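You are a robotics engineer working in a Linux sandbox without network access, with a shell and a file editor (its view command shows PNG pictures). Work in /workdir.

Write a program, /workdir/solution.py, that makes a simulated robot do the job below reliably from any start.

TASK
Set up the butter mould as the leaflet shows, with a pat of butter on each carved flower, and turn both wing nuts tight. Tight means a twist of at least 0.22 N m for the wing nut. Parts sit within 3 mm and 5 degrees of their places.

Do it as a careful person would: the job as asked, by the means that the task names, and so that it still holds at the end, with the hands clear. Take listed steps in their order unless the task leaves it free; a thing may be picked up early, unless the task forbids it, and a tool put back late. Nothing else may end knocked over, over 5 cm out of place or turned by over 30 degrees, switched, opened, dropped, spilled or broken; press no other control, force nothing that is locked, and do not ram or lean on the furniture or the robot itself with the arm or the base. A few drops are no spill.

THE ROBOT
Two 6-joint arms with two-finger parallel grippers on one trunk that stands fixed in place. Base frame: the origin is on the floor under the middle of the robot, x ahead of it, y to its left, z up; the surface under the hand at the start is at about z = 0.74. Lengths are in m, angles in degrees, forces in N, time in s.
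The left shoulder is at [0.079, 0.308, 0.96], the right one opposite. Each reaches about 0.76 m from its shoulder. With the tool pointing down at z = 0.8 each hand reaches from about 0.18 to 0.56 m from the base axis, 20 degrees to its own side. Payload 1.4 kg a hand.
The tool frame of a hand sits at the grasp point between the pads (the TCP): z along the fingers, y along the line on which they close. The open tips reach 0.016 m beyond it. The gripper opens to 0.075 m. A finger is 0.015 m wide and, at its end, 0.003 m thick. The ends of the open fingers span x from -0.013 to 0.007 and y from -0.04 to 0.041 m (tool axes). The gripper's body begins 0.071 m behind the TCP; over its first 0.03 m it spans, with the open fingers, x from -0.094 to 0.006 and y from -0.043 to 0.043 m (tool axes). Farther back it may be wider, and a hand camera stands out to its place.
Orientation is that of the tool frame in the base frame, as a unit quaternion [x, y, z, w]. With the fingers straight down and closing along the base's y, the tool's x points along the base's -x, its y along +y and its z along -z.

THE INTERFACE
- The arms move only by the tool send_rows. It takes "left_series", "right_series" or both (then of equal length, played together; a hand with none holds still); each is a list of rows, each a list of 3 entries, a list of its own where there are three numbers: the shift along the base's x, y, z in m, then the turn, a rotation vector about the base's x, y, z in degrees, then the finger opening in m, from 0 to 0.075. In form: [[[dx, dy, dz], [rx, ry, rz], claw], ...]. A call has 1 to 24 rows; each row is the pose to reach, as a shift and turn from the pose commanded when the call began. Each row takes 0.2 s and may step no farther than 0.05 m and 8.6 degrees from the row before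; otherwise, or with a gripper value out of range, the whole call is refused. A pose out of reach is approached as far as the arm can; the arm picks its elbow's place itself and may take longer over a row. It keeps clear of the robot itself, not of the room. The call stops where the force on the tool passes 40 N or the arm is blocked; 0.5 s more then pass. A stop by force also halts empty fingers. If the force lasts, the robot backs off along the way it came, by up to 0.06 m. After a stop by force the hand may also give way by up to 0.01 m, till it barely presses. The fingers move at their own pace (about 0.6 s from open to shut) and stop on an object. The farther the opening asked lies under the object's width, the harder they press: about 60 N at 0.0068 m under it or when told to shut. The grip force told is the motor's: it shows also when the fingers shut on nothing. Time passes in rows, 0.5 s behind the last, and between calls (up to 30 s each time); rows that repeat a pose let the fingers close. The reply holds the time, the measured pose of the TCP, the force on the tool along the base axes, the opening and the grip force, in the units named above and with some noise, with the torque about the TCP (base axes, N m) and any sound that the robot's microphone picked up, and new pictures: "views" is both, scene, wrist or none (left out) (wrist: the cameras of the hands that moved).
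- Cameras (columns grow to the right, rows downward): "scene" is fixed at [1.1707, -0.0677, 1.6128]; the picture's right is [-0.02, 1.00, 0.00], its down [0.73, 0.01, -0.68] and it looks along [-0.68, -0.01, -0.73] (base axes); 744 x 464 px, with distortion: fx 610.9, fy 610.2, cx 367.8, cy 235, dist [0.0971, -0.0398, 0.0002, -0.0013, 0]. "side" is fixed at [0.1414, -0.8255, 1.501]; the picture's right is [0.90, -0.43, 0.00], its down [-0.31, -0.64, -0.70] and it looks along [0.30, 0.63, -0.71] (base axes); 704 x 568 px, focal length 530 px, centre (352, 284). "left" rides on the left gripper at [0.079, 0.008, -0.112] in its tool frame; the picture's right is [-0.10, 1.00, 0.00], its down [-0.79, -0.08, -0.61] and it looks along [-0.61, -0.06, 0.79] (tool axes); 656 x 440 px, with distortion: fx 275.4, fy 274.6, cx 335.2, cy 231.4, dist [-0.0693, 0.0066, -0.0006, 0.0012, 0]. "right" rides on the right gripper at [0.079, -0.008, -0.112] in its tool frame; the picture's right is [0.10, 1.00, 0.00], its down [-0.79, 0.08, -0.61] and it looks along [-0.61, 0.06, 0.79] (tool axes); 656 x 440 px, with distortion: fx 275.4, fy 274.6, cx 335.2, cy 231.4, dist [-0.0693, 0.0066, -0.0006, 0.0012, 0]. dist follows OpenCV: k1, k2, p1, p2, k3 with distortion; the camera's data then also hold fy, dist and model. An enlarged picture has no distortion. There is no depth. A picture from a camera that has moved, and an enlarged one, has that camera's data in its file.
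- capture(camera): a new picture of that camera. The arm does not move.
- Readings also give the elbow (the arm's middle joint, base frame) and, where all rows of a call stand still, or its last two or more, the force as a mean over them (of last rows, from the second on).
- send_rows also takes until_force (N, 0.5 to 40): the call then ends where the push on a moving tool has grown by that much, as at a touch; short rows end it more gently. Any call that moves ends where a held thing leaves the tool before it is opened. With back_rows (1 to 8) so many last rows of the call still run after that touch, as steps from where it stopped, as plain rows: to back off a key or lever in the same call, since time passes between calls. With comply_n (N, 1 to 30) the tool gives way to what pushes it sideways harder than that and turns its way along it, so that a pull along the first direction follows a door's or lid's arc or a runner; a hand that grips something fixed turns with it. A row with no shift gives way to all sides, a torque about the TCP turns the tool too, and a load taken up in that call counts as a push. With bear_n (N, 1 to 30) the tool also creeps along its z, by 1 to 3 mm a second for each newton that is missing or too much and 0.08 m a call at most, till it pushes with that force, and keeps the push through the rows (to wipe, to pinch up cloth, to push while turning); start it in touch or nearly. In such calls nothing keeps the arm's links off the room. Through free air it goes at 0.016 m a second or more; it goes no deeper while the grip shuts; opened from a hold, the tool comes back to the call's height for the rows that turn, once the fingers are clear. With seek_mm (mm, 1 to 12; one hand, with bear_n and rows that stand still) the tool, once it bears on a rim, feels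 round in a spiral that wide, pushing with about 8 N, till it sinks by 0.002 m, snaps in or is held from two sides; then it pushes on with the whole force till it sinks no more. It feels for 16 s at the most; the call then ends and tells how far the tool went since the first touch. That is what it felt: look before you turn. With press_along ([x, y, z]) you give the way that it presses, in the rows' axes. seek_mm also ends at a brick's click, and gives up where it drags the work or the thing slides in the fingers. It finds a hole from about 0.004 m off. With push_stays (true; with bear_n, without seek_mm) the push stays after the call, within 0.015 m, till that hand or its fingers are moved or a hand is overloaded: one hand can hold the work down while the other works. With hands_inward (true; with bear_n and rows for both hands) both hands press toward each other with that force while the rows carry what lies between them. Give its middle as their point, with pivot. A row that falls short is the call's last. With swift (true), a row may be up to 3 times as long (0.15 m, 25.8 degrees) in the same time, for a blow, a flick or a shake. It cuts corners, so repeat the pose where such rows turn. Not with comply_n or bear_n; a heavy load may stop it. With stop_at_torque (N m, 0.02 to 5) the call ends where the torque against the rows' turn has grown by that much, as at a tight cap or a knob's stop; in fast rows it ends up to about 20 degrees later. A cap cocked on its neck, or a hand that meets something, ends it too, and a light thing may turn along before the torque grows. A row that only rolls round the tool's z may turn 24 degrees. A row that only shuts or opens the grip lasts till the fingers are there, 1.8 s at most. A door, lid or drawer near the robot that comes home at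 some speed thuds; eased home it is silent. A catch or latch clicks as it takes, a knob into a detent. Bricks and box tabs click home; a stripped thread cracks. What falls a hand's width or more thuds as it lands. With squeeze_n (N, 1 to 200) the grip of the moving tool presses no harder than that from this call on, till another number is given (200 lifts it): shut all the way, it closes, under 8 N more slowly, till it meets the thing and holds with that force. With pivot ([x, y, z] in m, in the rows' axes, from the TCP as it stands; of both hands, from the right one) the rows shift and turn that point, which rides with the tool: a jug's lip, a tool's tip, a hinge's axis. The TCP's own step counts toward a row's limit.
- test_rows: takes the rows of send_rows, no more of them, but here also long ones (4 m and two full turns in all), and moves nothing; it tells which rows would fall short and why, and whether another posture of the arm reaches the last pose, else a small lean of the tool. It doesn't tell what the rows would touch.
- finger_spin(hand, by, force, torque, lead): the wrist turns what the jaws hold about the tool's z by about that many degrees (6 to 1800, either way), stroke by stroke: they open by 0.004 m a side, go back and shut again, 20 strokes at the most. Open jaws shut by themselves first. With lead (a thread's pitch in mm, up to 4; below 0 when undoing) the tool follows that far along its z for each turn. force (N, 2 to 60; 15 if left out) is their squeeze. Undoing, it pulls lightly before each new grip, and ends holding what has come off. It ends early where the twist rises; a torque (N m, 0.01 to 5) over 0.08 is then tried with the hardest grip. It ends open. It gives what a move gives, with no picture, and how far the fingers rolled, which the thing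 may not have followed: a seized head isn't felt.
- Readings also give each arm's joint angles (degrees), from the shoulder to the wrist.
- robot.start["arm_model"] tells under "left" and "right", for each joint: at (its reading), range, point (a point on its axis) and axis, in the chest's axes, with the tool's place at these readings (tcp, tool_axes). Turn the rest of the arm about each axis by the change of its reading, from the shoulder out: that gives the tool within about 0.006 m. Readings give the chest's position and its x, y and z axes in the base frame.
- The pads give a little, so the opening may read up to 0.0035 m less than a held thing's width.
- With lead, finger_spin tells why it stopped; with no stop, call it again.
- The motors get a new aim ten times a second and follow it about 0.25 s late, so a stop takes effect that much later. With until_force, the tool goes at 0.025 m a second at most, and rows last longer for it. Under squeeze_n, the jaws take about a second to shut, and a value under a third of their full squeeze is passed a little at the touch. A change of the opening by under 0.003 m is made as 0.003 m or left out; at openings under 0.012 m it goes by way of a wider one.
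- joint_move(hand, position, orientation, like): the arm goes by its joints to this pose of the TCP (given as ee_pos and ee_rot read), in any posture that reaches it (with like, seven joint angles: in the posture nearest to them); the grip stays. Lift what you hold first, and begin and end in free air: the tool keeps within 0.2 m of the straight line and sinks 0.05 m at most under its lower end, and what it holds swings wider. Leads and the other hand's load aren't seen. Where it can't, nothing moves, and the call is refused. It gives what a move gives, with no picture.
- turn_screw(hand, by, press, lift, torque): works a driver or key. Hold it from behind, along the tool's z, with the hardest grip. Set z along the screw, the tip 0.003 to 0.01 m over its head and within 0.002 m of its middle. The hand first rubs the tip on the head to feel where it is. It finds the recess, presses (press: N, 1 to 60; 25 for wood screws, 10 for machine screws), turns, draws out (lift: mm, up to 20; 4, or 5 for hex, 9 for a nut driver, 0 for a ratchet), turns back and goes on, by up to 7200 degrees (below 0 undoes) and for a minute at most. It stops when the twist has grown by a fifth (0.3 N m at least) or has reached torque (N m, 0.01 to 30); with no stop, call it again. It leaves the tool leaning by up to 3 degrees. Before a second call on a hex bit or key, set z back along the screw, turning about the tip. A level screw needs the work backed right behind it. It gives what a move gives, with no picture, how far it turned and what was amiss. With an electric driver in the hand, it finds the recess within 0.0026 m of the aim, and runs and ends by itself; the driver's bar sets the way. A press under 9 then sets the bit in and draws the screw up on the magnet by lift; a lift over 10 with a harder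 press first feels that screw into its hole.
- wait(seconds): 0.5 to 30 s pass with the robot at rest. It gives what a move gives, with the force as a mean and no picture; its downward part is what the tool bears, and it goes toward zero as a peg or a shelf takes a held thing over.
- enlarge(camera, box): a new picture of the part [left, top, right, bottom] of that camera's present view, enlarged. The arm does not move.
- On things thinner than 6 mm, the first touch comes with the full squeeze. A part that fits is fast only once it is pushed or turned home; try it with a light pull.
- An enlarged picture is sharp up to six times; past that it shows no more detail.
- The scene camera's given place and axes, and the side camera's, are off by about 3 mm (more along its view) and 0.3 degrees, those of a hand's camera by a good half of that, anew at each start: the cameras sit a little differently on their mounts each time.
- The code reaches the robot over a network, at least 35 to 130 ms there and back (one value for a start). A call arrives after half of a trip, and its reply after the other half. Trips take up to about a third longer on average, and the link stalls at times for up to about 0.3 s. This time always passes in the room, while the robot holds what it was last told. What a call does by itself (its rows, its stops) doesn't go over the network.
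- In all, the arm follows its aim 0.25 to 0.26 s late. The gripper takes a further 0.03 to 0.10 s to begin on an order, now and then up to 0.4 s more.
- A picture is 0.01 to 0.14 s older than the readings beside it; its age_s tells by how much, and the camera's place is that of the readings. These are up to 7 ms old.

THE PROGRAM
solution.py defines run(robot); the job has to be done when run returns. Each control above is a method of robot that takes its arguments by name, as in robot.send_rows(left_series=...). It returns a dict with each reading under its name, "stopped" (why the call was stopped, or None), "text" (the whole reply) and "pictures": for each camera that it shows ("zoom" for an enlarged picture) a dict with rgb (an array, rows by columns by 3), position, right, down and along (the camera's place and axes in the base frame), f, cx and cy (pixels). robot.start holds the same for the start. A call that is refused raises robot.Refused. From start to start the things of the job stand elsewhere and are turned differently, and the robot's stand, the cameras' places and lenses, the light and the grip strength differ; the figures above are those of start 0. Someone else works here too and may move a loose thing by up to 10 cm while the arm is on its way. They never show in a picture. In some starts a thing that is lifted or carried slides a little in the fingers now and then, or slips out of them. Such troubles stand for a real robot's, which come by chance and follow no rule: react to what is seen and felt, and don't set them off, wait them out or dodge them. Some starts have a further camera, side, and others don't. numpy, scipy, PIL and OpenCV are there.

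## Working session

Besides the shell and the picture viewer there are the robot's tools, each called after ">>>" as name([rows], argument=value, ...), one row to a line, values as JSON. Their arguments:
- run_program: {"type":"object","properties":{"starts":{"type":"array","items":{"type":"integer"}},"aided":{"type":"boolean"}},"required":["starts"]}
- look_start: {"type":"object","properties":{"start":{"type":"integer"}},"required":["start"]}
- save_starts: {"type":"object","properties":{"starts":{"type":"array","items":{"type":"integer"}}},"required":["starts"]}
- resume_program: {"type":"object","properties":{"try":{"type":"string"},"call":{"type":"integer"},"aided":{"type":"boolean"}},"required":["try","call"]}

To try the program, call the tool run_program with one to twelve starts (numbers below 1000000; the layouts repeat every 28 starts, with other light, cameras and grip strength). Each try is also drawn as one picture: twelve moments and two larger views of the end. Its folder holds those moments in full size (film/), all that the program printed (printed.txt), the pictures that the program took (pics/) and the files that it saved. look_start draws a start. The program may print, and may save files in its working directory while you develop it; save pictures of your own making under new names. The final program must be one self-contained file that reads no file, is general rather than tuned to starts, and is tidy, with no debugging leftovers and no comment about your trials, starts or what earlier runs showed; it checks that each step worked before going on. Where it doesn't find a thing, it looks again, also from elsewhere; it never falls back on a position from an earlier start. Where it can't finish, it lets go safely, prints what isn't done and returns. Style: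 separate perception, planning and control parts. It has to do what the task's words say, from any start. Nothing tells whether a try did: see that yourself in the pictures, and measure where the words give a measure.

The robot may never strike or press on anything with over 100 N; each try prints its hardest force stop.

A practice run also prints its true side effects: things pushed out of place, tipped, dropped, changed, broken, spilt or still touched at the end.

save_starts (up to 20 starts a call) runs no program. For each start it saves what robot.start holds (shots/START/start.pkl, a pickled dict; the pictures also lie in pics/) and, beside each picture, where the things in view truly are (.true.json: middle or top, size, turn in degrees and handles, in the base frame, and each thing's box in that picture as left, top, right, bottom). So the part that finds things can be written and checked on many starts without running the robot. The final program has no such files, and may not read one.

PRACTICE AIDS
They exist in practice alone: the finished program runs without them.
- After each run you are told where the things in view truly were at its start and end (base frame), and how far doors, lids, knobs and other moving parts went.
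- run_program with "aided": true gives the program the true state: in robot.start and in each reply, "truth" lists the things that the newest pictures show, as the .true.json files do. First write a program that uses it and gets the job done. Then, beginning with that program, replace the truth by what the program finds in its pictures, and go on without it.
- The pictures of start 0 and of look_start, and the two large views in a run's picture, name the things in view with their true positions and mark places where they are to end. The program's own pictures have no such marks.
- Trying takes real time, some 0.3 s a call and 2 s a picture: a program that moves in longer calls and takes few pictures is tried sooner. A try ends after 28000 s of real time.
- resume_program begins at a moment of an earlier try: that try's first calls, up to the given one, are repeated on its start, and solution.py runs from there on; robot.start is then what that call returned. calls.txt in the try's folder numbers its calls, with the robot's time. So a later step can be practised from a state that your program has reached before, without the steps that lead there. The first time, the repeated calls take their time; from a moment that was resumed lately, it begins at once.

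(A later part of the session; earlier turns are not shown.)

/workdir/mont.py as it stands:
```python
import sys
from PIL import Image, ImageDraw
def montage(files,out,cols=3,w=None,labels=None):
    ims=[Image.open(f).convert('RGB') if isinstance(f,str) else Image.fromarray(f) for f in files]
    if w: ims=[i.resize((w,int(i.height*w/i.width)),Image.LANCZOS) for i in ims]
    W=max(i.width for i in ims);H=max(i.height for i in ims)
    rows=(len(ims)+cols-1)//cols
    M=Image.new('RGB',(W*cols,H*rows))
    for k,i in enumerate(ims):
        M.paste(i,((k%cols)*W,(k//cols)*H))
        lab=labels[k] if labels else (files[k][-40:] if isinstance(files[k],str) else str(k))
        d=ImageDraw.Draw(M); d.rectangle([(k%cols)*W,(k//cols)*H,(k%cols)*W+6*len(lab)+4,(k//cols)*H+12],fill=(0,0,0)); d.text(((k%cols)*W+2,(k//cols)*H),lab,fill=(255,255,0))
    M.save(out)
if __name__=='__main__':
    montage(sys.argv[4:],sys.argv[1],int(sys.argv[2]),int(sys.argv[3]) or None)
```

```bash
cd /workdir; cat src/finding.py; cat src/harness.py
```

```text
from scipy.optimize import linprog
from world import *



def tipped(kind, rot):
    return pose(rot, -UP * (SHAPES[kind].corners @ rot[2]).min())


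# A wing nut rests standing, lying on its boss, or nodding on the boss's rim and the tops of its wings.
LYING = pose(rot_x(math.pi / 2), UP * 9 * MM)
NODDING = pose(rot_x(123.2 * DEG), UP * 14.1 * MM)
ON_SIDE, ON_END, UPSIDE_DOWN = rot_x(math.pi / 2), rot_y(-math.pi / 2), rot_x(math.pi)
RESTS = {kind: np.array([np.eye(4), *others]) for kind, others in {
    **dict.fromkeys(SHAPES, []),
    "wing nut": [LYING, NODDING],
    "long side": [tipped("long side", ON_SIDE)],
    "cross board": [tipped("cross board", ON_SIDE)],
    "butter pat": [tipped("butter pat", ON_SIDE), tipped("butter pat", ON_END)],
    "carved plate": [tipped("carved plate", ON_END), tipped("carved plate", UPSIDE_DOWN)]}.items()}
HALF_TURN = pose(rot_z(math.pi))


def rest_of(kind, place):
    """Which of its rests a part at this pose is nearest to; 0 is upright."""
    up = place[..., 2, :3]
    return np.argmax(np.where([True, True, False], np.abs(up), up) @ RESTS[kind][:, 2, :3].T, -1)


def at_rest(kind, place):
    """The pose in which a part that is let go about there rests on the table; a lying nut is taken as level."""
    rest = RESTS[kind][rest_of(kind, place)]
    turn = (place if place[2, :2] @ rest[2, :2] >= 0 else place @ HALF_TURN)[:3, :3] @ rest[:3, :3].T
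    return pose(rot_z(math.atan2(turn[1, 0] - turn[0, 1], turn[0, 0] + turn[1, 1])), (*place[:2, 3], TABLE)) @ rest


def is_perched(kind, place):
    """Whether a part at this pose lies on something other than the table, its stand or its slate."""
    rest = at_rest(kind, place)
    return place[2, 3] > rest[2, 3] + 0.011 or (kind != "wing nut" and norm(place[2, :3] - rest[2, :3]) > 3 * DEG)


# Ranges of warmth, hue and brightness, all as logarithms and relative to the mat.
TONES = {"mat": ((-0.2, 0.05), (-0.1, 0.1), (-0.45, 0.25)),
         "slate": ((-0.35, 0.04), (-0.15, 0.05), (-1.3, -0.35)),
         "green": ((-0.4, 0.2), (0.35, 9), (-2.5, -0.2)),
         "brown": ((0.15, 0.62), (-0.2, -0.02), (-2, -0.1)),
         "orange": ((0.5, 1.1), (-0.12, 0.01), (-1.5, 0.2)),
         "tan": ((0.42, 0.9), (0.025, 0.12), (-1.5, 0.5)),
         "cream": ((0.22, 0.65), (0.04, 0.2), (-0.7, 0.9)),
         "yellow": ((0.28, 0.95), (0.2, 0.45), (-1, 0.9)),
         "brass": ((0.3, 1.4), (0.13, 0.35), (-1.6, 0.7)),
         "glint": ((0.14, 0.6), (-0.05, 0.3), (0.2, 2)),
         "paper": ((0.13, 0.75), (-0.15, 0.12), (-1.2, 1.2))}
TONE_SOFTNESS = (0.07, 0.05, 0.2)
LEVELS = np.arange(0, 0.12, 0.016)
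WORK_AREA = np.array([(0.12, -0.66), (0.95, 0.76)])


class Floor:
    """The table seen from above, in cells: where a part may be put down, and how high unknown things stand."""

    CELL, CORNER, SIZE = 2 * MM, np.array([-0.1, -0.9]), (550, 900)

    def __init__(self):
        self.usable = np.zeros(self.SIZE, bool)
        self.heights = self.heights_of([BEAM])

    @classmethod
    def cells(cls, pts):
        at = np.rint((np.asarray(pts)[..., :2] - cls.CORNER) / cls.CELL).astype(int)
        return np.clip(at[..., 0], 0, cls.SIZE[0] - 1), np.clip(at[..., 1], 0, cls.SIZE[1] - 1)

    @classmethod
    def heights_of(cls, bodies):
        heights = np.full(cls.SIZE, TABLE, np.float32)
        for pts in sorted((apply(b.pose, c) for b in bodies for _, c in b.shape.solids), key=lambda c: c[:, 2].max()):
            cls.paint(heights, pts, max(pts[:, 2].max(), TABLE))
        return heights

    def shun(self, point):
        i, j = self.cells(point)
        self.usable[max(i - 8, 0):i + 8, max(j - 8, 0):j + 8] = False

    @classmethod
    def paint(cls, image, pts, value):
        cv2.fillConvexPoly(image, cv2.convexHull(np.column_stack(cls.cells(pts)[::-1]).astype(np.int32)), float(value))


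def disc(radius):
    return cv2.getStructuringElement(cv2.MORPH_ELLIPSE, (2 * round(radius) + 1,) * 2)


def table_grid(low, high, cell):
    return np.mgrid[low[0]:high[0]:cell, low[1]:high[1]:cell].transpose(1, 2, 0)


class Picture:
    """A view read for its colours. `covers` are the parts of the robot that may be in it."""

    def __init__(self, view, covers):
        self.view, self.covers, self.tones = view, covers, {}
        logs = np.log(view.smooth + 8) @ np.float32([[1, -0.5, 1 / 3], [0, 1, 1 / 3], [-1, -0.5, 1 / 3]])
        samples = logs[1::3, 1::3]
        self.table = view.on_level(np.mgrid[1:view.height:3, 1:view.width:3][::-1].transpose(1, 2, 0), TABLE)
        self.covered = hidden(view.pose[:3, 3], self.table, covers, 2 * MM).reshape(samples.shape[:2])
        useful = (np.abs(self.table[:, :2] - [0.5, 0]) < [0.3, 0.6]).all(1) & ~self.covered.ravel()
        samples = samples.reshape(-1, 3)[useful if useful.sum() > 200 else slice(None)]
        rank = samples @ [1, 0, -0.2] + np.abs(samples[:, 1] - np.median(samples[:, 1]))
        self.features = logs - np.median(samples[rank <= np.percentile(rank, 25)], axis=0)
        self.features[..., 1] /= np.maximum(self.features[..., 0], 0.3)
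        self.features[..., 0] += self.features[..., 2] / 4

    def likeness(self, names):
        """For each pixel, from 0 to 1, how well it matches one of these tones."""
        for name in set(names) - set(self.tones):
            low, high = np.float32(TONES[name]).T
            beyond = np.maximum(low - self.features, self.features - high) / np.float32(TONE_SOFTNESS)
            self.tones[name] = np.clip(1 - beyond.max(2), 0, 1)
        return np.max([self.tones[name] for name in names], axis=0)

    def open_pixels(self, bodies):
        """1 where neither the robot nor one of these bodies stands before the table."""
        covered = hidden(self.view.pose[:3, 3], self.table, bodies, 2 * MM).reshape(self.covered.shape) | self.covered
        return cv2.resize(1 - covered.astype(np.float32), (self.view.width, self.view.height))

    def lay_out(self, image, grid, height):
        """The image's values over each cell of the grid at this height; 0 out of view."""
        pixel, depth, flat = self.view.project(np.dstack([grid, np.full(grid.shape[:2], TABLE + height)]))
        pixel[(depth < 0.02) | (np.abs(flat) > 1.7).any(-1)] = -9
        return cv2.remap(image, pixel.astype(np.float32), None, cv2.INTER_LINEAR)


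class Sighting:
    """A pose of a thing, how well a picture agrees with it (0 to 1), and the share of its outline that is in view."""

    def __init__(self, looks, where, quality, share):
        self.looks, self.pose, self.quality, self.share = looks, where, quality, share
        self.centre = apply(where, UP * looks.shape.size[2] / 2)
        self.weight = (quality - 0.35) * share


class Looks:
    """How a thing that rests in a certain way is recognised: by its tones at some heights (mm) and by its edges."""

    def __init__(self, shape, layers, turns, rest=np.eye(4), period=math.pi, cell=3):
        self.shape, self.cell, self.yaws = shape, cell * MM, np.arange(turns) * period / turns
        self.layers = [(height * MM, tones.split()) for height, tones in layers]
        self.tones = sorted({tone for _, tones in self.layers for tone in tones})
        self.rest = shift(*-apply(rest, UP * shape.size[2] / 2)[:2], 0) @ rest

    def place(self, xy, yaw):
        return pose(rot_z(yaw), (*xy, TABLE)) @ self.rest

    @functools.cache
    def stencils(self, yaw):
        """The thing's cross-sections at the layers' heights, and a ring round them, as weights about its middle."""
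        where = self.place((0, 0), yaw)
        half = (np.ceil(np.abs(apply(where, self.shape.corners)[:, :2]).max(0) / self.cell) + 5) * self.cell
        grid, cuts = table_grid(-half, half + self.cell / 2, self.cell), []
        for height, _ in self.layers:
            pts = apply(inv(where), np.dstack([grid, np.full(grid.shape[:2], TABLE + height)]))
            cuts.append(np.float32(np.any([(pts @ planes[:, :3].T + planes[:, 3] < self.cell / 4).all(2)
                                           for planes, _ in self.shape.solids], axis=0)))
        ring = cv2.dilate(np.max(cuts, axis=0), disc(4)) - cv2.dilate(np.max(cuts, axis=0), disc(1))
        return [cut / cut.sum() / len(cuts) for cut in cuts] + [-ring / ring.sum()]

    def places(self, picture, free, area=WORK_AREA, level=0.0):
        """The best few poses, this high over the table, at which the thing's tones fill its shape and stop round it."""
        grid = table_grid(*area, self.cell)
        laid = [picture.lay_out((picture.likeness(tones) - 0.5) * free, grid, level + height) for height, tones in self.layers]
        laid.append(np.min(laid, axis=0))
        scores = [sum(cv2.filter2D(layer, -1, stencil, borderType=0) for layer, stencil in zip(laid, self.stencils(yaw)))
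                  for yaw in self.yaws]
        best, turn, found = np.max(scores, axis=0), np.argmax(scores, axis=0), []
        while len(found) < 3 and best.max() > 0.42:
            at = np.unravel_index(np.argmax(best), best.shape)
            found.append(moved(self.place(grid[at], self.yaws[turn[at]]), UP * level))
            best[np.linalg.norm(grid - grid[at], axis=2) < 0.02 + self.shape.size[:2].min() / 3] = 0
        return found

    def find(self, picture, known):
        """Sightings on the bare table, best first."""
        found = [self.refine(picture, where, known) for where in self.places(picture, picture.open_pixels(known))]
        return sorted(found, key=lambda s: -s.weight)

    def settled(self, where, heights):
        """The pose in which the thing, lowered there, lies on what stands under it."""
        corners = apply(self.rest, self.shape.corners)
        low, high = corners.min(0)[:2] + 3 * MM, corners.max(0)[:2] - 3 * MM
        under = np.stack(np.meshgrid(*np.linspace(low, high, 15).T, 0), -1).reshape(-1, 3)
        under = apply(where @ inv(self.rest), under)
        middle = under.mean(0)
        planes = np.column_stack([(under - middle)[:, :2], np.ones(len(under))])
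        a, b, z = linprog([0, 0, 1], -planes, -heights[Floor.cells(under)], bounds=[(-0.8, 0.8)] * 2 + [(0, None)]).x
        return shift(0, 0, z - middle[2]) @ about(middle, exp_rot([math.atan(b), -math.atan(a), 0])) @ where

    def refine(self, picture, where, known, perched=False):
        """The sighting near this pose whose edges fit best."""
        view, body = picture.view, Body(self.shape, where)
        mover, size = Mover(body, apply(where, UP * self.shape.size[2] / 2)), norm(self.shape.size[:2]) / MM
        cov = spread((2.5 + size / 50, 2.5 + size / 50, 0.3), (0.2, 0.2, min(700 / size, 8))) + perched * spread(4, 8)
        if len(visible_edges(view, body, known, picture.covers, 3.0)["pixel"]) < 10:
            return Sighting(self, where, 0.0, 0.0)
        for tries in [1500, 1500] if perched else [400]:
            search([view], [body], mover, cov, known, picture.covers, tries)
        fit([view], [body], [mover], cov * 3, known, picture.covers, blurs=(1.6, 1.0), spacing=3.0)
        return self.judge(picture, body, known)

    def judge(self, picture, body, known):
        """Whether there are edges on its outline, its tones within and the mat without."""
        view, eye = picture.view, picture.view.pose[:3, 3]
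        e, whole = visible_edges(view, body, known, picture.covers, 3.0), edge_points(view, body, 3.0)
        pixel, normal = e["pixel"][e["rim"]], e["normal"][e["rim"]]
        if len(pixel) < 6:
            return Sighting(self, body.pose, 0.0, 0.0)
        alone = whole["rim"] & ~hidden(eye, apply(body.pose, whole["local"] + whole["lift"]), [body])
        outside = pixel + normal * 3.5
        bare = ~hidden(eye, view.on_level(outside, TABLE), [body, *known, *picture.covers])
        inner = view.colours(pixel - normal * 2.5, picture.likeness(self.tones)).mean()
        outer = (view.colours(outside, picture.likeness(["mat", "slate"]))[bare].sum() + 2) / (bare.sum() + 2)
        on_edges = support(view, body, known, picture.covers)[0]
        return Sighting(self, body.pose, on_edges * min(inner / 0.9, 1) * (0.3 + 0.7 * outer), len(pixel) / alone.sum())


WANTED = [(Looks(SHAPES["base"], [(3, "brown"), (22, "brown")], 24, cell=4), 1),
          (Looks(FULL_RACK, [(4, "green tan"), (25, "tan"), (48, "tan")], 60, period=2 * math.pi, cell=4), 1),
          (Looks(SHAPES["leaflet"], [(1, "paper"), (70, "paper"), (150, "paper")], 48, period=2 * math.pi, cell=8), 1),
          (Looks(SHAPES["press bar"], [(2, "brown"), (12, "brown")], 45, cell=4), 1),
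          (Looks(SHAPES["butter pat"], [(10, "yellow"), (34, "yellow")], 12, shift(0, 0, 8 * MM)), 2),
          (Looks(SHAPES["pressing block"], [(1, "orange"), (9, "orange")], 12), 2),
          (Looks(SHAPES["carved plate"], [(1, "cream tan"), (11, "cream tan")], 12), 2),
          (Looks(SHAPES["wing nut"], [(7.5, "brass glint"), (10.5, "brass glint")], 18, LYING, 2 * math.pi, 2.5), 2)]
STRAYS = [Looks(SHAPES[kind], [(height, tones) for height in heights], turns, rest, period * math.pi, cell)
          for kind, tones, cell, ways in (
              ("press bar", "brown", 4, [(np.eye(4), (2, 12), 45, 1)]),
              ("pressing block", "orange", 3, [(np.eye(4), (1, 9), 12, 1)]),
              ("carved plate", "cream tan", 3, zip(RESTS["carved plate"], [(1, 11), (2, 60)], [12, 18], [1, 1])),
              ("butter pat", "yellow", 3, zip(RESTS["butter pat"], [(2, 26), (2, 42), (2, 62)], [12] * 3, [1] * 3)),
              ("long side", "cream tan", 3, zip(RESTS["long side"], [(3, 45), (1, 9)], [45, 90], [1, 2])),
              ("cross board", "cream tan", 3, zip(RESTS["cross board"], [(3, 45), (1, 9)], [30, 48], [1, 2])),
              ("wing nut", "brass glint", 2.5, [(np.eye(4), (4, 11), 12, 1), (LYING, (7.5, 10.5), 18, 2), (NODDING, (6, 12), 18, 2),
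                                                *((LYING @ pose(rot_z(a * DEG)), (6, 12), 18, 2) for a in (-20, 20))]))
          for rest, heights, turns, period in ways]


class Finder:
    """Fills the world with the things that the pictures show."""

    def __init__(self, world):
        self.world, self.pictures, self.sightings, self.found = world, [], [], {}

    def read(self, view):
        return Picture(view, [BEAM] + [b for hand in self.world.hands.values() for b in hand.bodies()])

    def missing(self):
        return [looks for looks, count in WANTED if len(self.world.of_kind(looks.shape.name)) < count]

    def is_new(self, sighting):
        """Whether the place of the sighting is not taken by a known thing."""
        def inside(point, body):
            return (np.abs(apply(inv(body.pose), point) - UP * body.shape.size[2] / 2) < body.shape.size / 2 + 8 * MM).all()

        body = Body(sighting.looks.shape, sighting.pose)
        return not any(inside(sighting.centre, t) or inside(t.centre, body) for t in self.world.known
                       if t.kind not in ("board stand", "slate"))

    def adopt(self, sighting, shift_mm):
        thing = Thing(sighting.looks.shape, sighting.pose)
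< truncated lines 270-298 >
...pend(sighting)
        self.pictures.append(picture)

    def evidence(self, looks, where, known):
        """The weight of all pictures for a thing at this pose, and the pose that fits them together."""
        sightings = [looks.refine(picture, where, known) for picture in self.pictures]
        agreeing = [p for p, s in zip(self.pictures, sightings) if s.weight > 0.05]
        body = Body(looks.shape, max(sightings, key=lambda s: s.weight).pose)
        fit([p.view for p in agreeing], [body], [Mover(body, body.pose[:3, 3])], spread((5, 5, 0.3), (0.2, 0.2, 5)), known)
        return sum(max(s.weight, s.weight / 3) for s in sightings), body.pose

    def settle(self):
        """Drops the things that the pictures taken together do not bear out, and adds those that they do."""
        for thing, looks in list(self.found.items()):
            if self.evidence(looks, thing.pose, [t for t in self.world.things if t is not thing])[0] < 0.3:
                self.world.things.remove(thing)
                del self.found[thing]
        for looks in self.missing():
            weighed = []
            for s in sorted((s for s in self.sightings if s.looks is looks and self.is_new(s)), key=lambda s: -s.weight)[:8]:
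                weighed.append((*self.evidence(looks, s.pose, self.world.things), s))
            for weight, where, s in sorted(weighed, key=lambda row: -row[0]):
                if weight > 0.3 and looks in self.missing() and self.is_new(s):
                    self.adopt(Sighting(looks, where, s.quality, s.share), 4)

    def spot(self, view, thing, reach):
        """The best sighting of a lost thing within this reach of where it was, on the table or on other things, or None."""
        area = np.clip(thing.centre[:2] + np.outer([-1, 1], [1, 1]) * (reach + norm(thing.shape.size[:2]) / 2), *WORK_AREA)
        picture, known = self.read(view), self.world.known
        ways = [looks for looks in STRAYS if looks.shape.name == thing.kind]
        if not ways:
            parts = [(t.shape, inv(thing.pose) @ t.pose) for t in self.world.things if thing in (t, t.base)]
            tones = "brown cream tan yellow orange" if parts[1:] else "brown"
            ways = [Looks(joined(thing.kind, thing.shape.size, parts), [(3, tones), (22, tones)], 48, period=2 * math.pi, cell=4)]
        kin = {looks.shape.name for looks in STRAYS if looks.tones == ways[0].tones} | {"leaflet"}
        free = picture.open_pixels([t for t in known if t.kind in kin])
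        heights = cv2.erode(Floor.heights_of(t for t in known if t.kind != "leaflet" and not t.holder), disc(1))
        sightings = [ways[0].refine(picture, where, known) for where in thing.guesses + [thing.pose] * (thing.kind == "base")]
        for looks, level in itertools.product(ways, LEVELS if reach < 0.5 and thing.kind != "base" else [0]):
            for where in looks.places(picture, free, area, level):
                lying = looks.settled(where, heights)
                if abs(apply(lying, UP * thing.shape.size[2] / 2)[2] - apply(where, UP * thing.shape.size[2] / 2)[2]) < 0.012:
                    sightings.append(looks.refine(picture, lying, known, is_perched(thing.kind, lying)))
        sightings = [s for s in sightings if s.share > 0.5 and all(norm(s.centre - t.centre) > 8 * MM for t in known)]
        return max(sightings, key=lambda s: s.quality, default=None)

    def add_holders(self):
        """Tells the boards from their stand, and puts the slate under the butter."""
        world = self.world
        for full in world.of_kind(FULL_RACK.name):
            world.things.remove(full)
            for kind, place in [("board stand", np.eye(4))] + RACK_SLOTS:
                thing = world.add(Thing(SHAPES[kind], full.pose @ place), np.zeros((6, 6)))
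                world.put(thing, thing.pose, spread((1.5, 0.5, 0.2), (0.5, 0.2, 0.5), thing.pose[:3, :3]), full)
        a, b = (t.pose[:3, 3] for t in world.of_kind("butter pat"))
        if norm(a - b) < 0.1:
            where = pose(rot_z(math.atan2(*(a - b)[1::-1])), (*(a + b)[:2] / 2, TABLE))
            world.add(Thing(SHAPES["slate"], where), spread((3, 3, 0.2), (0.2, 0.2, 2)))

    def floor(self):
        """Maps the bare mat, and carves out of the rest how high it may stand."""
        floor, things = Floor(), self.world.things
        grid = table_grid(Floor.CORNER, Floor.CORNER + (np.array(Floor.SIZE) - 0.5) * Floor.CELL, Floor.CELL)
        mats = [cv2.erode(p.likeness(["mat"]) * p.open_pixels([]), None) for p in self.pictures]
        bare = np.max([p.lay_out(mat, grid, 0) for p, mat in zip(self.pictures, mats)], axis=0) > 0.6
        other = sum(p.lay_out((1 - p.likeness(["mat", "slate"])) * p.open_pixels(things), grid, 0) for p in self.pictures)
        known = np.zeros(Floor.SIZE, np.uint8)
        for t in things:
            Floor.paint(known, apply(t.pose, t.shape.corners), 1)
        known = cv2.dilate(known, disc(5))
        count, labels = cv2.connectedComponents(cv2.morphologyEx(np.uint8(bare), cv2.MORPH_OPEN, disc(3)))
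        mat = np.uint8(np.isin(labels, labels[(cv2.dilate(known, disc(3)) > 0) & (labels > 0)]))
        table = np.zeros(Floor.SIZE, np.uint8)
        Floor.paint(table, grid[mat > 0], 1)
        standing = cv2.morphologyEx(np.uint8(~bare & (other > 1.5)) & table & (1 - known), cv2.MORPH_OPEN, disc(4)) > 0
        floor.usable = (cv2.morphologyEx(mat | known, cv2.MORPH_CLOSE, disc(8)) & table > 0) & ~standing
        for height in np.arange(0.01, 0.3, 0.015):
            floor.heights[standing] = np.maximum(floor.heights[standing], TABLE + height)
            cells = grid[standing]
            cells = np.resize(cells, (len(cells) // 500 + 1, 500, 2))
            clear = np.max([p.lay_out(mat, cells, height) for p, mat in zip(self.pictures, mats)], axis=0) > 0.6
            standing[standing] = ~clear.ravel()[:standing.sum()]
        return floor
import os
os.environ.setdefault("OPENBLAS_NUM_THREADS","1")
import pickle, time, os, json, sys
from job import *
import world as W
np.set_printoptions(precision=1,suppress=True,linewidth=170)
SH={{'base':'mould base','slate':'butter slate'}.get(k,k):v for k,v in SHAPES.items()}
def truth_pose(t):
    n=t['name']; c=np.array(t['centre'],float); R=rot_z(t['yaw']*DEG)
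    if n=='wing nut' and t['tilt']>45:
        R=R@rot_x(math.pi/2); return pose(R,c-R[:,2]*.0115)
    c[2]=t['foot_top_z'][0]; return pose(R,c)
class Link:
    def __init__(s,robot,n=0): s.robot=robot; s.n=n; s.start=robot.start; s.clock=0; s.Refused=robot.Refused; s.truth={}
    def __getattr__(s,k):
        if k.startswith('__') or k=='robot': raise AttributeError(k)
        f=getattr(s.robot,k)
        def call(**kw):
            s.n+=1; r=f(**kw); s.clock=r.get('clock') or s.clock
            if r.get('truth'): s.truth=r['truth']
            if REC: os.makedirs('rec',exist_ok=True); pickle.dump((k,kw,r),open('rec/%03d.pkl'%s.n,'wb'))
            if r['stopped']: print('  [%d] STOP'%s.n,r['stopped'])
            for line in r['text'].split('\n'):
                if not line.startswith(('stops so far','clock','left_','right_','chest','taken','left joints','right joints','truth')) and k!='enlarge': print('  [%d] >'%s.n,line[:300])
            return r
        return call
    def __getstate__(s): return {k:v for k,v in s.__dict__.items() if k not in('robot','Refused','start')}
def draw(view,bodies,hands=(),scale=2,crop=None,scene=None,spacing=3):
    im=cv2.resize(view.rgb,None,fx=scale,fy=scale,interpolation=cv2.INTER_CUBIC)
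    for b in bodies:
        e=visible_edges(view,b,scene or bodies,hands,spacing)
        for p,r in zip(e['pixel'],e['rim']):
            cv2.circle(im,tuple(np.round(((p+.5)*scale-.5)*16).astype(int).tolist()),9,(255,0,255) if r else (0,255,0),-1,cv2.LINE_AA,4)
    if crop: im=im[int(crop[1]*scale):int(crop[3]*scale),int(crop[0]*scale):int(crop[2]*scale)]
    return im
def zoom_box(view,pts,pad=8):
    px=view.project(pts)[0]; lo=np.maximum(px.min(0)-pad,0); hi=np.minimum(px.max(0)+pad,[view.width,view.height])
    return [int(lo[0]),int(lo[1]),int(hi[0]),int(hi[1])] if (hi-lo).min()>8 else None
def add_truth(w,things,cov=spread((1,1,.2),(.2,.2,1))):
    for t in things:
        if t['name'] in SH and t['name']!='leaflet': w.add(Thing(SH[t['name']],truth_pose(t)),cov)
    if not w.of_kind('board stand'):
        c=sorted(w.of_kind('cross board'),key=lambda t:t.pose[1,3])[-1]
        w.add(Thing(SH['board stand'],c.pose@pose(rot_z(-math.pi/2),[0,0,-.008])),cov)
    if not w.of_kind('slate'):
        a,b=w.of_kind('butter pat'); w.add(Thing(SH['butter slate'],pose(a.pose[:3,:3]@rot_z(math.pi/2),(a.pose[:3,3]+b.pose[:3,3])/2-UP*.008)),spread((3,3,.2),(.2,.2,2)))
    fl=Floor(); u=np.zeros(Floor.SIZE,np.uint8)
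    lo=min(apply(t.pose,t.shape.corners)[:,0].min() for t in w.things); hi=max(apply(t.pose,t.shape.corners)[:,1].max() for t in w.things)
    Floor.paint(u,[(x,y) for x in(lo-.02,.7) for y in(-.55,hi)],1); fl.usable=u>0
    return fl

def f1(v,k=1): return '['+' '.join('%.1f'%x for x in np.asarray(v)/k)+']'
def lean_of(T): return math.degrees(math.asin(np.clip(-T[2,0],-1,1)))
class DevWorker(Worker):
    def note(s,what,*a):
        n='[%d %.0fs]'%(s.link.n,s.link.clock)
        if what=='look':
            arm,things=a; bad=[t for t in s.world.things if t.seen[1]>10 and t.seen[0]<.6]
            if bad or VERB or any(t.seen[0]<.8 for t in things): print(n,'look',arm.name[0],' '.join('%s %.2f/%d'%(t.kind[:5],*t.seen) for t in things),'| bad:',[t.kind[:5] for t in s.world.things if t.seen[1]>10 and t.seen[0]<.6])
            im=draw(arm.view,[t for t in s.world.things if t.seen[1]],[b for h in s.world.hands.values() for b in h.bodies()],scene=s.world.things)
            os.makedirs('ov',exist_ok=True); cv2.imwrite('ov/%03d.jpg'%s.link.n,im[...,::-1],[1,85])
        elif what=='glance':
            view,things=a
            if VERB or any(t.seen[0]<.8 for t in things): print(n,'glance',' '.join('%s %.2f/%d'%(t.kind[:5],*t.seen) for t in things),'| bad:',[t.kind[:5] for t in s.world.things if t.seen[1]>10 and t.seen[0]<.6])
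            im=draw(view,[t for t in s.world.things if t.seen[1]],[b for h in s.world.hands.values() for b in h.bodies()],scene=s.world.things,spacing=5)
            os.makedirs('ov',exist_ok=True); cv2.imwrite('ov/%03d.jpg'%s.link.n,im[...,::-1],[1,85])
        elif what=='spot':
            view,t,x=a; print(n,'spot',t.kind,'was',f1(t.pose[:3,3],MM),x and ('q %.2f share %.2f'%(x.quality,x.share),f1(x.pose[:3,3],MM),round(yaw_of(x.pose)/DEG),round(math.acos(x.pose[2,2])/DEG)),[(u['centre'],u['yaw'],u['tilt']) for u in s.link.truth if u['name'] in SH and SH[u['name']].name==t.kind])
            os.makedirs('ov',exist_ok=True); cv2.imwrite('ov/%03d.jpg'%s.link.n,draw(view,[Body(x.looks.shape,x.pose)] if x else [])[...,::-1],[1,85])
        elif what=='grasp': d,r=pose_gap(a[1],a[0].hand.tool); print(n,'grasp miss',f1(d,MM),f1(r,DEG))
        elif what in('align','down','placed'):
            m=inv(a[1])@a[0].pose; print(n,what,f1(m[:3,3],MM),f1(log_rot(m[:3,:3]),DEG),*(('entry %.0f cmd %.0f F'%(a[2]/MM,a[3]/MM),f1(a[4]),'off',f1(a[5]/[MM,MM,DEG]),s.brief(a[0])) if what=='down' else ()))
            if what=='placed': s.show_truth(a[0])
        elif what=='move': m=a[0]; print(n,'=== move',m.thing.kind,m.hand.name,'cost %.1f lean %.0f w %.0f'%(m.cost,lean_of(m.place@m.tool),m.width/MM),f1(m.thing.pose[:3,3],MM),'->',f1(m.place[:3,3],MM),bool(m.goal),'rough'*int(m.rough))
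        elif what=='stroke':
            t=min((t for t in s.link.truth if t['name']=='wing nut'),key=lambda t:norm(t['centre']-a[0].centre),default=None)
            print(n,'stroke h%.1f w%.1f'%(a[2],a[3]),a[4],a[5],'yaw %.0f %.2f'%(yaw_of(a[0].pose)/DEG,a[0].seen[0]),t and (t['yaw'],round(t['foot_top_z'][0]/MM-740)))
        elif what=='base': print(n,'base',f1(a[0][:3,3],MM),'%.1f'%(yaw_of(a[0])/DEG),'site',f1(a[1][:3,3],MM),'%.1f'%(yaw_of(a[1])/DEG),a[2])
        else: print(n,what,*[round(x,2) if isinstance(x,float) else x for x in a])
    def brief(s,thing):
        tr=[t for t in s.link.truth if t['name'] in SH and SH[t['name']].name==thing.kind]
        if not tr: return ''
        t=min(tr,key=lambda t:norm(np.array(t['centre'])-thing.centre)); return 'T z%.0f t%s'%(t['foot_top_z'][0]/MM-740,t['tilt'])
    def show_truth(s,thing):
        tr=[t for t in s.link.truth if t['name'] in SH and SH[t['name']].name==thing.kind]
        if tr:
            t=min(tr,key=lambda t:norm(np.array(t['centre'])-thing.centre)); print('    truth',t['centre'],t['yaw'],t['tilt'],t['foot_top_z'],'est',f1(thing.centre,MM),'%.1f'%(yaw_of(thing.pose)/DEG))
def save(job):
    for a in job.worker.arms.values(): a.view=None
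    if job.worker.base: job.worker.finder.pictures=[]; job.worker.finder.sightings=[]; job.worker.finder.found={}
    os.makedirs('ck',exist_ok=True); pickle.dump(job,open('ck/%03d.pkl'%job.worker.link.n,'wb')); print('CK',job.worker.link.n,'%.0fs real %.0fs cpu'%(time.time()-T0,time.process_time()))
def load(path,robot=None):
    job=pickle.load(open(path,'rb')); l=job.worker.link
    if robot: l.robot=robot; l.start=robot.start; l.Refused=robot.Refused
    for t in job.world.things:
        t.shape=SHAPES[t.kind]
        for k,v in dict(tried_grasps=[],rakes=0,handled=False).items(): t.__dict__.setdefault(k,v)
    if job.move: job.move.__dict__.setdefault('droop',0); job.move.__dict__.setdefault('rakes',None)
    return job
T0=time.time()
VERB=False
REC=True

class DevJob(Job):
    def advance(s):
        try: return super().advance()
        except Trouble as e: print('[%d] TROUBLE'%s.worker.link.n,e); raise
        finally: save(s)
def drive(job):
    """Runs the job with the log in log.txt, and prints a short summary."""
    import contextlib, traceback
    with open('log.txt','w',buffering=1) as f, contextlib.redirect_stdout(f):
        try: job.work()
        except Stuck as e: print('STUCK',e)
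        except Exception: print('CRASH',traceback.format_exc())
        job.finish()
    L=open('log.txt').read().split('\n')
    print('calls',job.worker.link.n,'troubles',sum('TROUBLE' in l for l in L),[l for l in L if l.startswith(('STUCK','CRASH'))],L[-2][:150])
def dev_run(robot):
    link=Link(robot); w=World(robot.start); pickle.dump(robot.start,open('start.pkl','wb'))
    drive(DevJob(DevWorker(link,w,Planner(w))))
def resume(robot,path,steps=None):
    """Goes on from a checkpoint; the robot may have moved since."""
    job=load(path,robot); job.world.take_reading(robot.start) if 'left_ee_pos' in robot.start else None
    for a in job.worker.arms.values():
        if norm(pose_gap(a.aim,a.hand.reading)[0])>.012: a.aim=a.hand.reading.copy(); a.adrift=True
    if any(h.has_lost_load() for h in job.world.hands.values()): job.recover()
    if steps: import job as J; J.MOST_STEPS=steps; job.finish=lambda:None; job.__class__=ShortJob
    drive(job)
class ShortJob(DevJob):
    def __getstate__(s): return {k:v for k,v in s.__dict__.items() if k!='finish'}
```

```bash
cd /workdir; cat t_but4.py; python t_but4.py | cut -c1-200 | tail -30; grep -n "def make_butter" -A22 src/shapes.py
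```

```text
import sys,glob,pickle,re,os
for d in sorted(glob.glob('runs/0[3-9]*_start*')):
    if not os.path.exists(d+'/log.txt') or not os.path.exists(d+'/rec'): continue
    L=open(d+'/log.txt').read().split('\n'); cur=None
    for l in L:
        if '=== move' in l: cur=l if 'butter' in l else None
        m=re.match(r'\[(\d+) .*\] width (\S+) (\S+)',l)
        if m and cur:
            n=int(m[1]); h='left' if ' left ' in cur else 'right'; out=[]
            for k in range(n,n+7):
                try: kk,kw,r=pickle.load(open(f'{d}/rec/{k:03d}.pkl','rb'))
                except FileNotFoundError: break
                if h+'_width' in r: out.append('%.1f/%.1f'%(r[h+'_width']*1000,r[h+'_grasp_force']))
            kk,kw,r=pickle.load(open(f'{d}/rec/{n:03d}.pkl','rb')); r0=pickle.load(open(f'{d}/rec/{n-1:03d}.pkl','rb'))[2]
            print(d[5:],n,h[0],m[3],'dt %.1f'%(r['clock']-r0['clock']),' '.join(out))
039_start0 230 r 44.0 dt 2.3 42.4/4.0 42.2/3.9 42.2/3.7 42.2/3.9 42.2/4.4 42.2/3.4
039_start0 246 r 44.0 dt 2.1 40.6/11.0 39.8/8.1 39.8/7.9 39.8/8.0 39.8/7.4 39.8/8.0
039_start11 199 r 44.0 dt 2.1 41.6/6.2 41.6/5.8 41.6/6.0 41.6/6.8 41.6/6.3 41.6/6.0
039_start11 214 r 44.0 dt 2.0 41.8/5.6 41.8/5.2 41.8/5.2 41.8/5.3 41.8/4.9 41.8/5.1
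039_start17 188 r 44.0 dt 2.6 41.4/6.7 41.4/6.5 41.4/6.9 41.4/7.2 41.4/7.0 41.4/7.2
039_start17 203 r 44.0 dt 2.0 42.1/4.6 42.1/4.2 42.1/4.3 42.1/4.4 42.1/4.3 42.1/4.6
039_start5 269 r 44.0 dt 2.7 42.7/2.7 42.7/2.2 42.7/2.3 42.7/2.3 42.7/2.6 42.7/2.9
039_start5 283 r 44.0 dt 2.1 42.4/3.5 42.4/3.6 42.4/3.0 42.4/3.1 42.4/3.4 42.4/3.8
042_start13 229 r 44.0 dt 1.8 41.6/6.1 41.6/6.4 41.6/6.0 41.6/6.2 41.6/6.3 41.6/5.9
042_start13 245 r 44.0 dt 2.0 42.0/4.8 42.0/4.6 42.0/4.9 42.0/4.8 42.0/5.4 42.0/4.6
042_start16 219 r 44.0 dt 2.2 41.6/6.1 41.6/6.6 41.6/6.3 41.6/7.0 41.6/6.2 41.6/6.4
042_start16 233 r 44.0 dt 2.4 42.1/3.1 42.1/4.0 42.1/3.7 42.1/4.1 42.1/3.6 42.1/3.8
042_start4 202 l 44.0 dt 2.2 41.3/7.3 41.3/6.4 41.3/7.0 41.3/6.8 41.3/6.6 41.3/7.1
042_start4 217 l 44.0 dt 2.0 42.0/4.1 42.0/4.0 42.0/3.5 42.0/4.1 42.0/4.4 42.0/4.2
059_start18 280 r 44.0 dt 2.5 42.5/2.6 42.5/3.2 42.5/3.3 42.5/3.0 42.5/2.7 42.5/2.9
059_start18 294 r 44.0 dt 2.3 42.2/4.0 42.2/4.2 42.2/4.2 42.2/3.8 42.2/3.6 42.2/4.3
061_start13 254 r 44.0 dt 2.0 42.5/3.0 42.5/2.8 42.5/2.5 42.5/3.5 42.5/2.8 42.5/3.2
061_start13 268 r 44.0 dt 2.3 42.2/4.2 42.2/3.8 42.2/4.5 42.2/4.0 42.2/3.9 42.2/4.3
061_start18 225 r 44.0 dt 2.1 41.4/6.4 41.4/7.1 41.4/7.4 41.4/7.0 41.4/7.1 41.4/7.1
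061_start18 239 r 44.0 dt 2.1 42.9/2.3 37.7/3.9 37.7/7.7 37.7/7.3 37.7/7.6 37.7/7.4
061_start19 248 r 44.0 dt 2.1 42.6/3.3 42.6/2.9 42.6/3.2 42.6/2.6 42.6/3.0 42.6/3.0
061_start19 264 r 64.0 dt 1.4 60.8/5.1 60.8/5.7 60.8/5.8 60.8/5.2 60.8/5.3 60.8/5.4
061_start4 202 l 44.0 dt 2.3 41.3/7.2 41.3/7.2 41.3/7.4 41.3/7.6 41.3/7.1 41.3/6.7
061_start4 217 l 44.0 dt 2.0 40.6/11.6 38.8/7.2 38.8/6.9 38.8/7.7 38.8/7.3 38.8/7.6
100:def make_butter(squeezed=(1, 1)):
101-    return make_box("butter pat", 32 * squeezed[0], 22 * squeezed[1], 28, 2).done()
102-
103-
104-def make_block():
105-    s = make_box("pressing block", 33, 23, 10.5, 1.4)
106-    s.rod(0, 10.2, 10.5, 32, rounding=1.4)
107-    return s.done()
108-
109-
110-def make_bar():
111-    s = make_box("press bar", 135, 14, 14, 1.3)
112-    for way in (-1, 1):
113-        s.prism(circle(way * 118, 5.5), 0, 14, ribs=False, inward=True)
114-    return s.done()
115-
116-
117-def make_nut():
118-    s = Shape("wing nut", (46, 18, 23))
119-    s.rod(0, 9, 0, 12, ends=(1, 1))
120-    s.prism(circle(0, 4), 0, 12, ribs=False, inward=True)
121-    wing = np.array([(8, 2.4), (16.9, 5.3), (23, 16.4), (19.8, 23), (13.4, 23), (7.9, 12.1)])
122-    for outline in (wing, (wing * [-1, 1])[::-1]):
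```

```bash
cd /workdir; for d in runs/0{39,42,59,61}_start*; do grep -n -A16 "=== move butter" $d/log.txt | grep -E "placed|truth|TROUBLE|look.*butte|glance.*butte|spot" | cut -c1-170 | sed "s/^/${d:5} /"; done | grep -v "^$" | tail -70
```

```text
039_start5 219-[290 696s] glance butte 0.31/79 base 0.88/503 | bad: ['butte']
039_start5 221-[291 699s] look r butte 0.47/67 base 0.99/134 | bad: ['butte']
039_start5 223-[294 705s] placed [0.3 0.0 -1.0] [0.1 -0.0 0.1]
039_start5 224-    truth [0.359, 0.082, 0.805] 90.0 33 [0.776, 0.834] est [358.0 81.7 788.8] -90.5
039_start5 229-[301 725s] look l press 0.97/125 base 0.89/421 | bad: ['butte']
042_start13 196-[231 593s] look r butte 0.85/104 base 0.94/175 | bad: ['wing ']
042_start13 197-[232 594s] look r butte 0.91/105 base 0.96/197 | bad: ['wing ']
042_start13 199-[233 594s] glance butte 0.75/162 base 0.92/267 | bad: []
042_start13 200-[234 596s] look r butte 0.91/105 base 0.94/197 | bad: ['wing ']
042_start13 202-[236 599s] glance butte 0.69/73 base 0.88/298 | bad: []
042_start13 205-[239 605s] placed [-0.8 0.1 -1.9] [0.4 0.2 0.4]
042_start13 206-    truth [0.458, -0.036, 0.79] 90.0 0 [0.776, 0.804] est [457.7 -30.1 788.3] 91.2
042_start13 212-[249 625s] glance butte 0.76/169 base 0.88/467 | bad: []
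042_start13 214-[252 630s] glance butte 0.65/75 base 0.88/541 | bad: []
042_start13 217-[255 636s] placed [-0.0 -0.6 -0.4] [0.3 -0.0 0.2]
042_start13 218-    truth [0.46, 0.045, 0.79] 90.0 0 [0.776, 0.804] est [457.4 48.9 789.7] 91.0
042_start16 298-[223 538s] glance butte 0.78/134 base 0.93/295 | bad: []
042_start16 315-[232 558s] look r butte 1.00/109 | bad: ['long ']
042_start16 323-[237 568s] glance butte 0.78/130 base 0.88/326 | bad: []
042_start16 327-[240 573s] glance butte 0.78/38 base 0.89/372 | bad: []
042_start4 323-[221 550s] glance butte 0.69/104 base 0.94/447 | bad: []
059_start18 149-[287 668s] glance butte 0.79/86 base 0.96/329 | bad: []
059_start18 152-[290 673s] placed [-1.0 1.5 -2.4] [-0.8 0.1 -0.2]
059_start18 153-    truth [0.364, 0.049, 0.79] 90.0 0 [0.776, 0.804] est [371.3 44.7 788.0] 88.5
059_start18 162-[304 702s] placed [0.2 1.2 0.3] [-0.5 -0.1 -0.6]
059_start18 163-    truth [0.365, 0.131, 0.79] 89.0 0 [0.776, 0.804] est [373.2 123.2 790.7] 88.0
061_start13 167-[256 636s] look r butte 0.78/104 base 0.94/173 | bad: []
061_start13 170-[261 643s] glance butte 0.73/75 base 0.86/294 | bad: []
061_start13 173-[264 649s] placed [-0.4 -1.9 -1.7] [1.1 0.1 0.1]
061_start13 174-    truth [0.458, -0.049, 0.79] 90.0 0 [0.776, 0.804] est [455.7 -43.7 788.5] 91.0
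061_start13 180-[272 668s] glance butte 0.77/167 base 0.89/493 | bad: []
061_start13 182-[275 672s] glance butte 0.72/71 base 0.88/533 | bad: []
061_start13 185-[278 678s] placed [0.2 0.5 0.5] [-0.0 0.0 1.8]
061_start13 186-    truth [0.455, 0.032, 0.79] 92.0 0 [0.776, 0.804] est [451.8 35.1 790.7] 92.7
061_start18 174-[222 582s] look r butte 1.00/91 | bad: ['leafl']
061_start18 177-[227 594s] look r butte 0.91/97 base 0.96/174 | bad: ['leafl']
061_start18 178-[228 596s] look r butte 0.87/98 base 0.97/169 | bad: ['leafl']
061_start18 180-[230 598s] look r butte 0.89/98 base 0.96/165 | bad: ['leafl']
061_start18 182-[231 601s] look r butte 0.96/65 base 0.92/168 | bad: ['leafl']
061_start18 183-[232 601s] glance butte 0.75/87 base 0.93/307 | bad: []
061_start18 185-[233 603s] look r butte 0.95/58 base 0.91/192 | bad: ['leafl']
061_start18 187-[235 607s] look r butte 0.92/41 base 0.96/178 | bad: ['leafl']
061_start18 188-[235 607s] placed [-0.6 -0.0 -1.3] [-0.2 0.1 0.2]
061_start18 189-    truth [0.37, 0.049, 0.79] 90.0 0 [0.776, 0.804] est [374.9 43.8 789.1] 88.5
061_start18 194-[240 620s] look r butte 0.53/103 | bad: ['butte']
061_start18 195-[242 626s] look r butte 0.77/97 base 0.95/128 | bad: ['leafl']
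061_start18 196-[243 628s] look r butte 0.80/95 base 0.96/134 | bad: ['leafl']
061_start18 197-[244 629s] look r butte 0.78/95 base 0.97/126 | bad: ['leafl']
061_start18 199-[245 629s] glance butte 0.10/185 base 0.94/247 | bad: ['butte']
061_start18 200-[246 632s] look r butte 0.81/96 base 0.95/136 | bad: ['leafl']
061_start18 202-[247 635s] look r butte 0.83/63 base 0.96/145 | bad: ['leafl']
061_start18 203-[248 635s] glance butte 0.12/90 base 0.95/326 | bad: ['butte']
061_start18 205-[249 638s] look r butte 0.94/61 base 0.84/135 | bad: ['leafl']
061_start18 207-[251 642s] look r butte 0.82/38 base 0.97/137 | bad: ['leafl']
061_start19 189-[252 653s] glance butte 0.70/117 base 0.94/353 | bad: []
061_start19 193-[258 664s] placed [-1.0 0.0 -1.5] [0.4 -0.2 -0.6]
061_start19 194-    truth [0.401, 0.011, 0.79] 105.0 0 [0.776, 0.804] est [393.2 6.0 788.3] 105.8
061_start19 200-[268 685s] glance butte 0.79/112 base 0.91/351 | bad: []
061_start19 202-[271 690s] glance butte 0.64/62 base 0.91/358 | bad: []
061_start19 204-[273 694s] glance butte 0.66/35 base 0.91/433 | bad: []
061_start19 207-[276 700s] placed [-0.0 0.4 0.8] [-0.1 -0.2 0.2]
061_start19 208-    truth [0.379, 0.087, 0.79] -72.0 0 [0.776, 0.804] est [370.1 81.2 790.7] -73.3
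061_start4 144-[206 537s] glance butte 0.73/105 base 0.95/439 | bad: []
061_start4 146-[209 542s] glance butte 0.71/50 base 0.95/507 | bad: []
061_start4 149-[212 549s] placed [-1.1 0.0 -1.7] [0.1 -0.3 -0.1]
061_start4 150-    truth [0.33, 0.194, 0.79] 4.0 0 [0.776, 0.804] est [327.8 198.1 788.4] 4.6
061_start4 156-[221 566s] glance butte 0.22/144 base 0.98/424 | bad: ['butte']
061_start4 158-[224 572s] glance butte 0.47/55 base 0.95/513 | bad: ['butte']
061_start4 161-[227 578s] placed [-0.2 -0.3 -0.2] [0.3 -0.0 0.2]
061_start4 162-    truth [0.404, 0.198, 0.808] 4.0 41 [0.776, 0.839] est [406.0 204.0 789.4] 4.8
```

```bash
cd /workdir; sed -n 152,172p runs/061_start4/log.txt | cut -c1-190; sed -n 212,232p runs/039_start5/log.txt | cut -c1-190; ls runs/061_start4/ov | sed -n '/22[0-9]/p' | xargs; python mont.py /tmp/a.png 3 600 runs/061_start4/ov/221.jpg runs/061_start4/ov/224.jpg runs/061_start4/ov/227.jpg runs/039_start5/ov/290.jpg runs/039_start5/ov/291.jpg runs/039_start5/ov/294.jpg
```

```text
[212 549s] === move butter pat left cost 0.2 lean 10 w 44 [302.8 -111.8 747.2] -> [406.8 204.5 798.7] True 
[216 557s] grasp miss [-0.7 0.1 -0.5] [0.0 0.0 -0.1]
[217 559s] width 40.6 44.0
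[220 566s] align [0.1 0.3 47.7] [0.0 -0.1 0.5]
[221 566s] glance butte 0.22/144 base 0.98/424 | bad: ['butte']
[222 569s] align [0.6 0.2 41.6] [0.1 -0.2 0.2]
[224 572s] glance butte 0.47/55 base 0.95/513 | bad: ['butte']
[224 572s] down [-0.1 -0.9 32.7] [-0.2 -0.2 0.1] entry 38 cmd 31 F [0.6 0.0 3.2] off [0.0 0.0 0.0] T z71 t3
[225 574s] down [0.9 -1.3 27.2] [-0.3 6.3 -0.2] entry 0 cmd 0 F [0.4 0.4 1.9] off [0.0 0.0 0.0] T z63 t10
[227 578s] placed [-0.2 -0.3 -0.2] [0.3 -0.0 0.2]
    truth [0.404, 0.198, 0.808] 4.0 41 [0.776, 0.839] est [406.0 204.0 789.4] 4.8
CK 227 1183s real 148s cpu
[227 578s] === move pressing block left cost 0.0 lean 10 w 20 [421.2 508.3 740.1] -> [328.5 198.1 804.1] True 
[233 588s] grasp miss [-1.0 -0.0 -0.9] [-0.3 -0.0 0.4]
[234 589s] width 20.6 20.4
[237 598s] align [0.3 0.2 21.2] [-0.4 0.2 0.1]
[241 604s] align [0.6 -0.2 15.3] [-0.0 -0.2 0.0]
[242 607s] look l press 0.95/78 base 0.98/445 | bad: ['butte']
[242 607s] down [0.0 -0.3 2.3] [0.3 0.1 -0.1] entry 10 cmd 3 F [0.0 0.7 0.4] off [0.0 0.0 0.0] T z65 t0
[243 609s] look l press 0.96/74 base 0.98/447 | bad: ['butte']
[243 609s] down [0.4 -0.6 0.0] [0.7 0.1 -0.1] entry 0 cmd 0 F [-0.7 -0.3 2.2] off [0.0 0.0 0.0] T z63 t0
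CK 279 820s real
[279 671s] === move butter pat right cost 0.2 lean 20 w 44 [341.1 -281.0 747.1] -> [358.3 82.1 798.8] True 
[282 680s] grasp miss [-0.7 -0.3 -0.7] [-0.0 0.1 -0.3]
[283 682s] width 42.4 44.0
[286 691s] align [1.2 1.8 46.4] [0.1 0.1 -0.1]
[287 691s] glance butte 0.42/182 base 0.91/468 | bad: ['butte']
[288 694s] align [0.3 -0.4 41.9] [0.1 0.1 0.1]
[290 696s] glance butte 0.31/79 base 0.88/503 | bad: ['butte']
[290 696s] down [-0.2 0.2 33.1] [0.1 -3.6 -0.0] entry 38 cmd 31 F [0.2 -0.1 0.7] off [0.0 0.0 0.0] T z69 t5
[291 699s] look r butte 0.47/67 base 0.99/134 | bad: ['butte']
[292 701s] down [2.7 0.4 28.6] [0.4 -17.4 0.0] entry 0 cmd 0 F [1.4 2.9 0.3] off [0.0 0.0 0.0] T z56 t16
[294 705s] placed [0.3 0.0 -1.0] [0.1 -0.0 0.1]
    truth [0.359, 0.082, 0.805] 90.0 33 [0.776, 0.834] est [358.0 81.7 788.8] -90.5
CK 294 874s real
[294 705s] === move pressing block left cost 0.0 lean 10 w 20 [438.9 349.6 740.5] -> [357.3 4.0 803.8] True 
[298 717s] grasp miss [0.4 -0.3 0.1] [-0.1 0.1 -0.1]
[299 719s] width 20.5 20.4
[301 725s] look l press 0.97/125 base 0.89/421 | bad: ['butte']
[302 726s] align [-1.3 2.6 18.4] [0.1 -0.3 -0.4]
[304 729s] align [0.2 1.2 14.6] [-0.2 -0.1 -0.0]
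[305 732s] down [0.0 -0.1 5.0] [-0.2 0.3 -0.0] entry 10 cmd 3 F [-2.5 3.4 -1.1] off [0.0 0.0 0.0] T z68 t2
220.jpg 221.jpg 222.jpg 223.jpg 224.jpg 225.jpg 227.jpg 228.jpg 229.jpg
```

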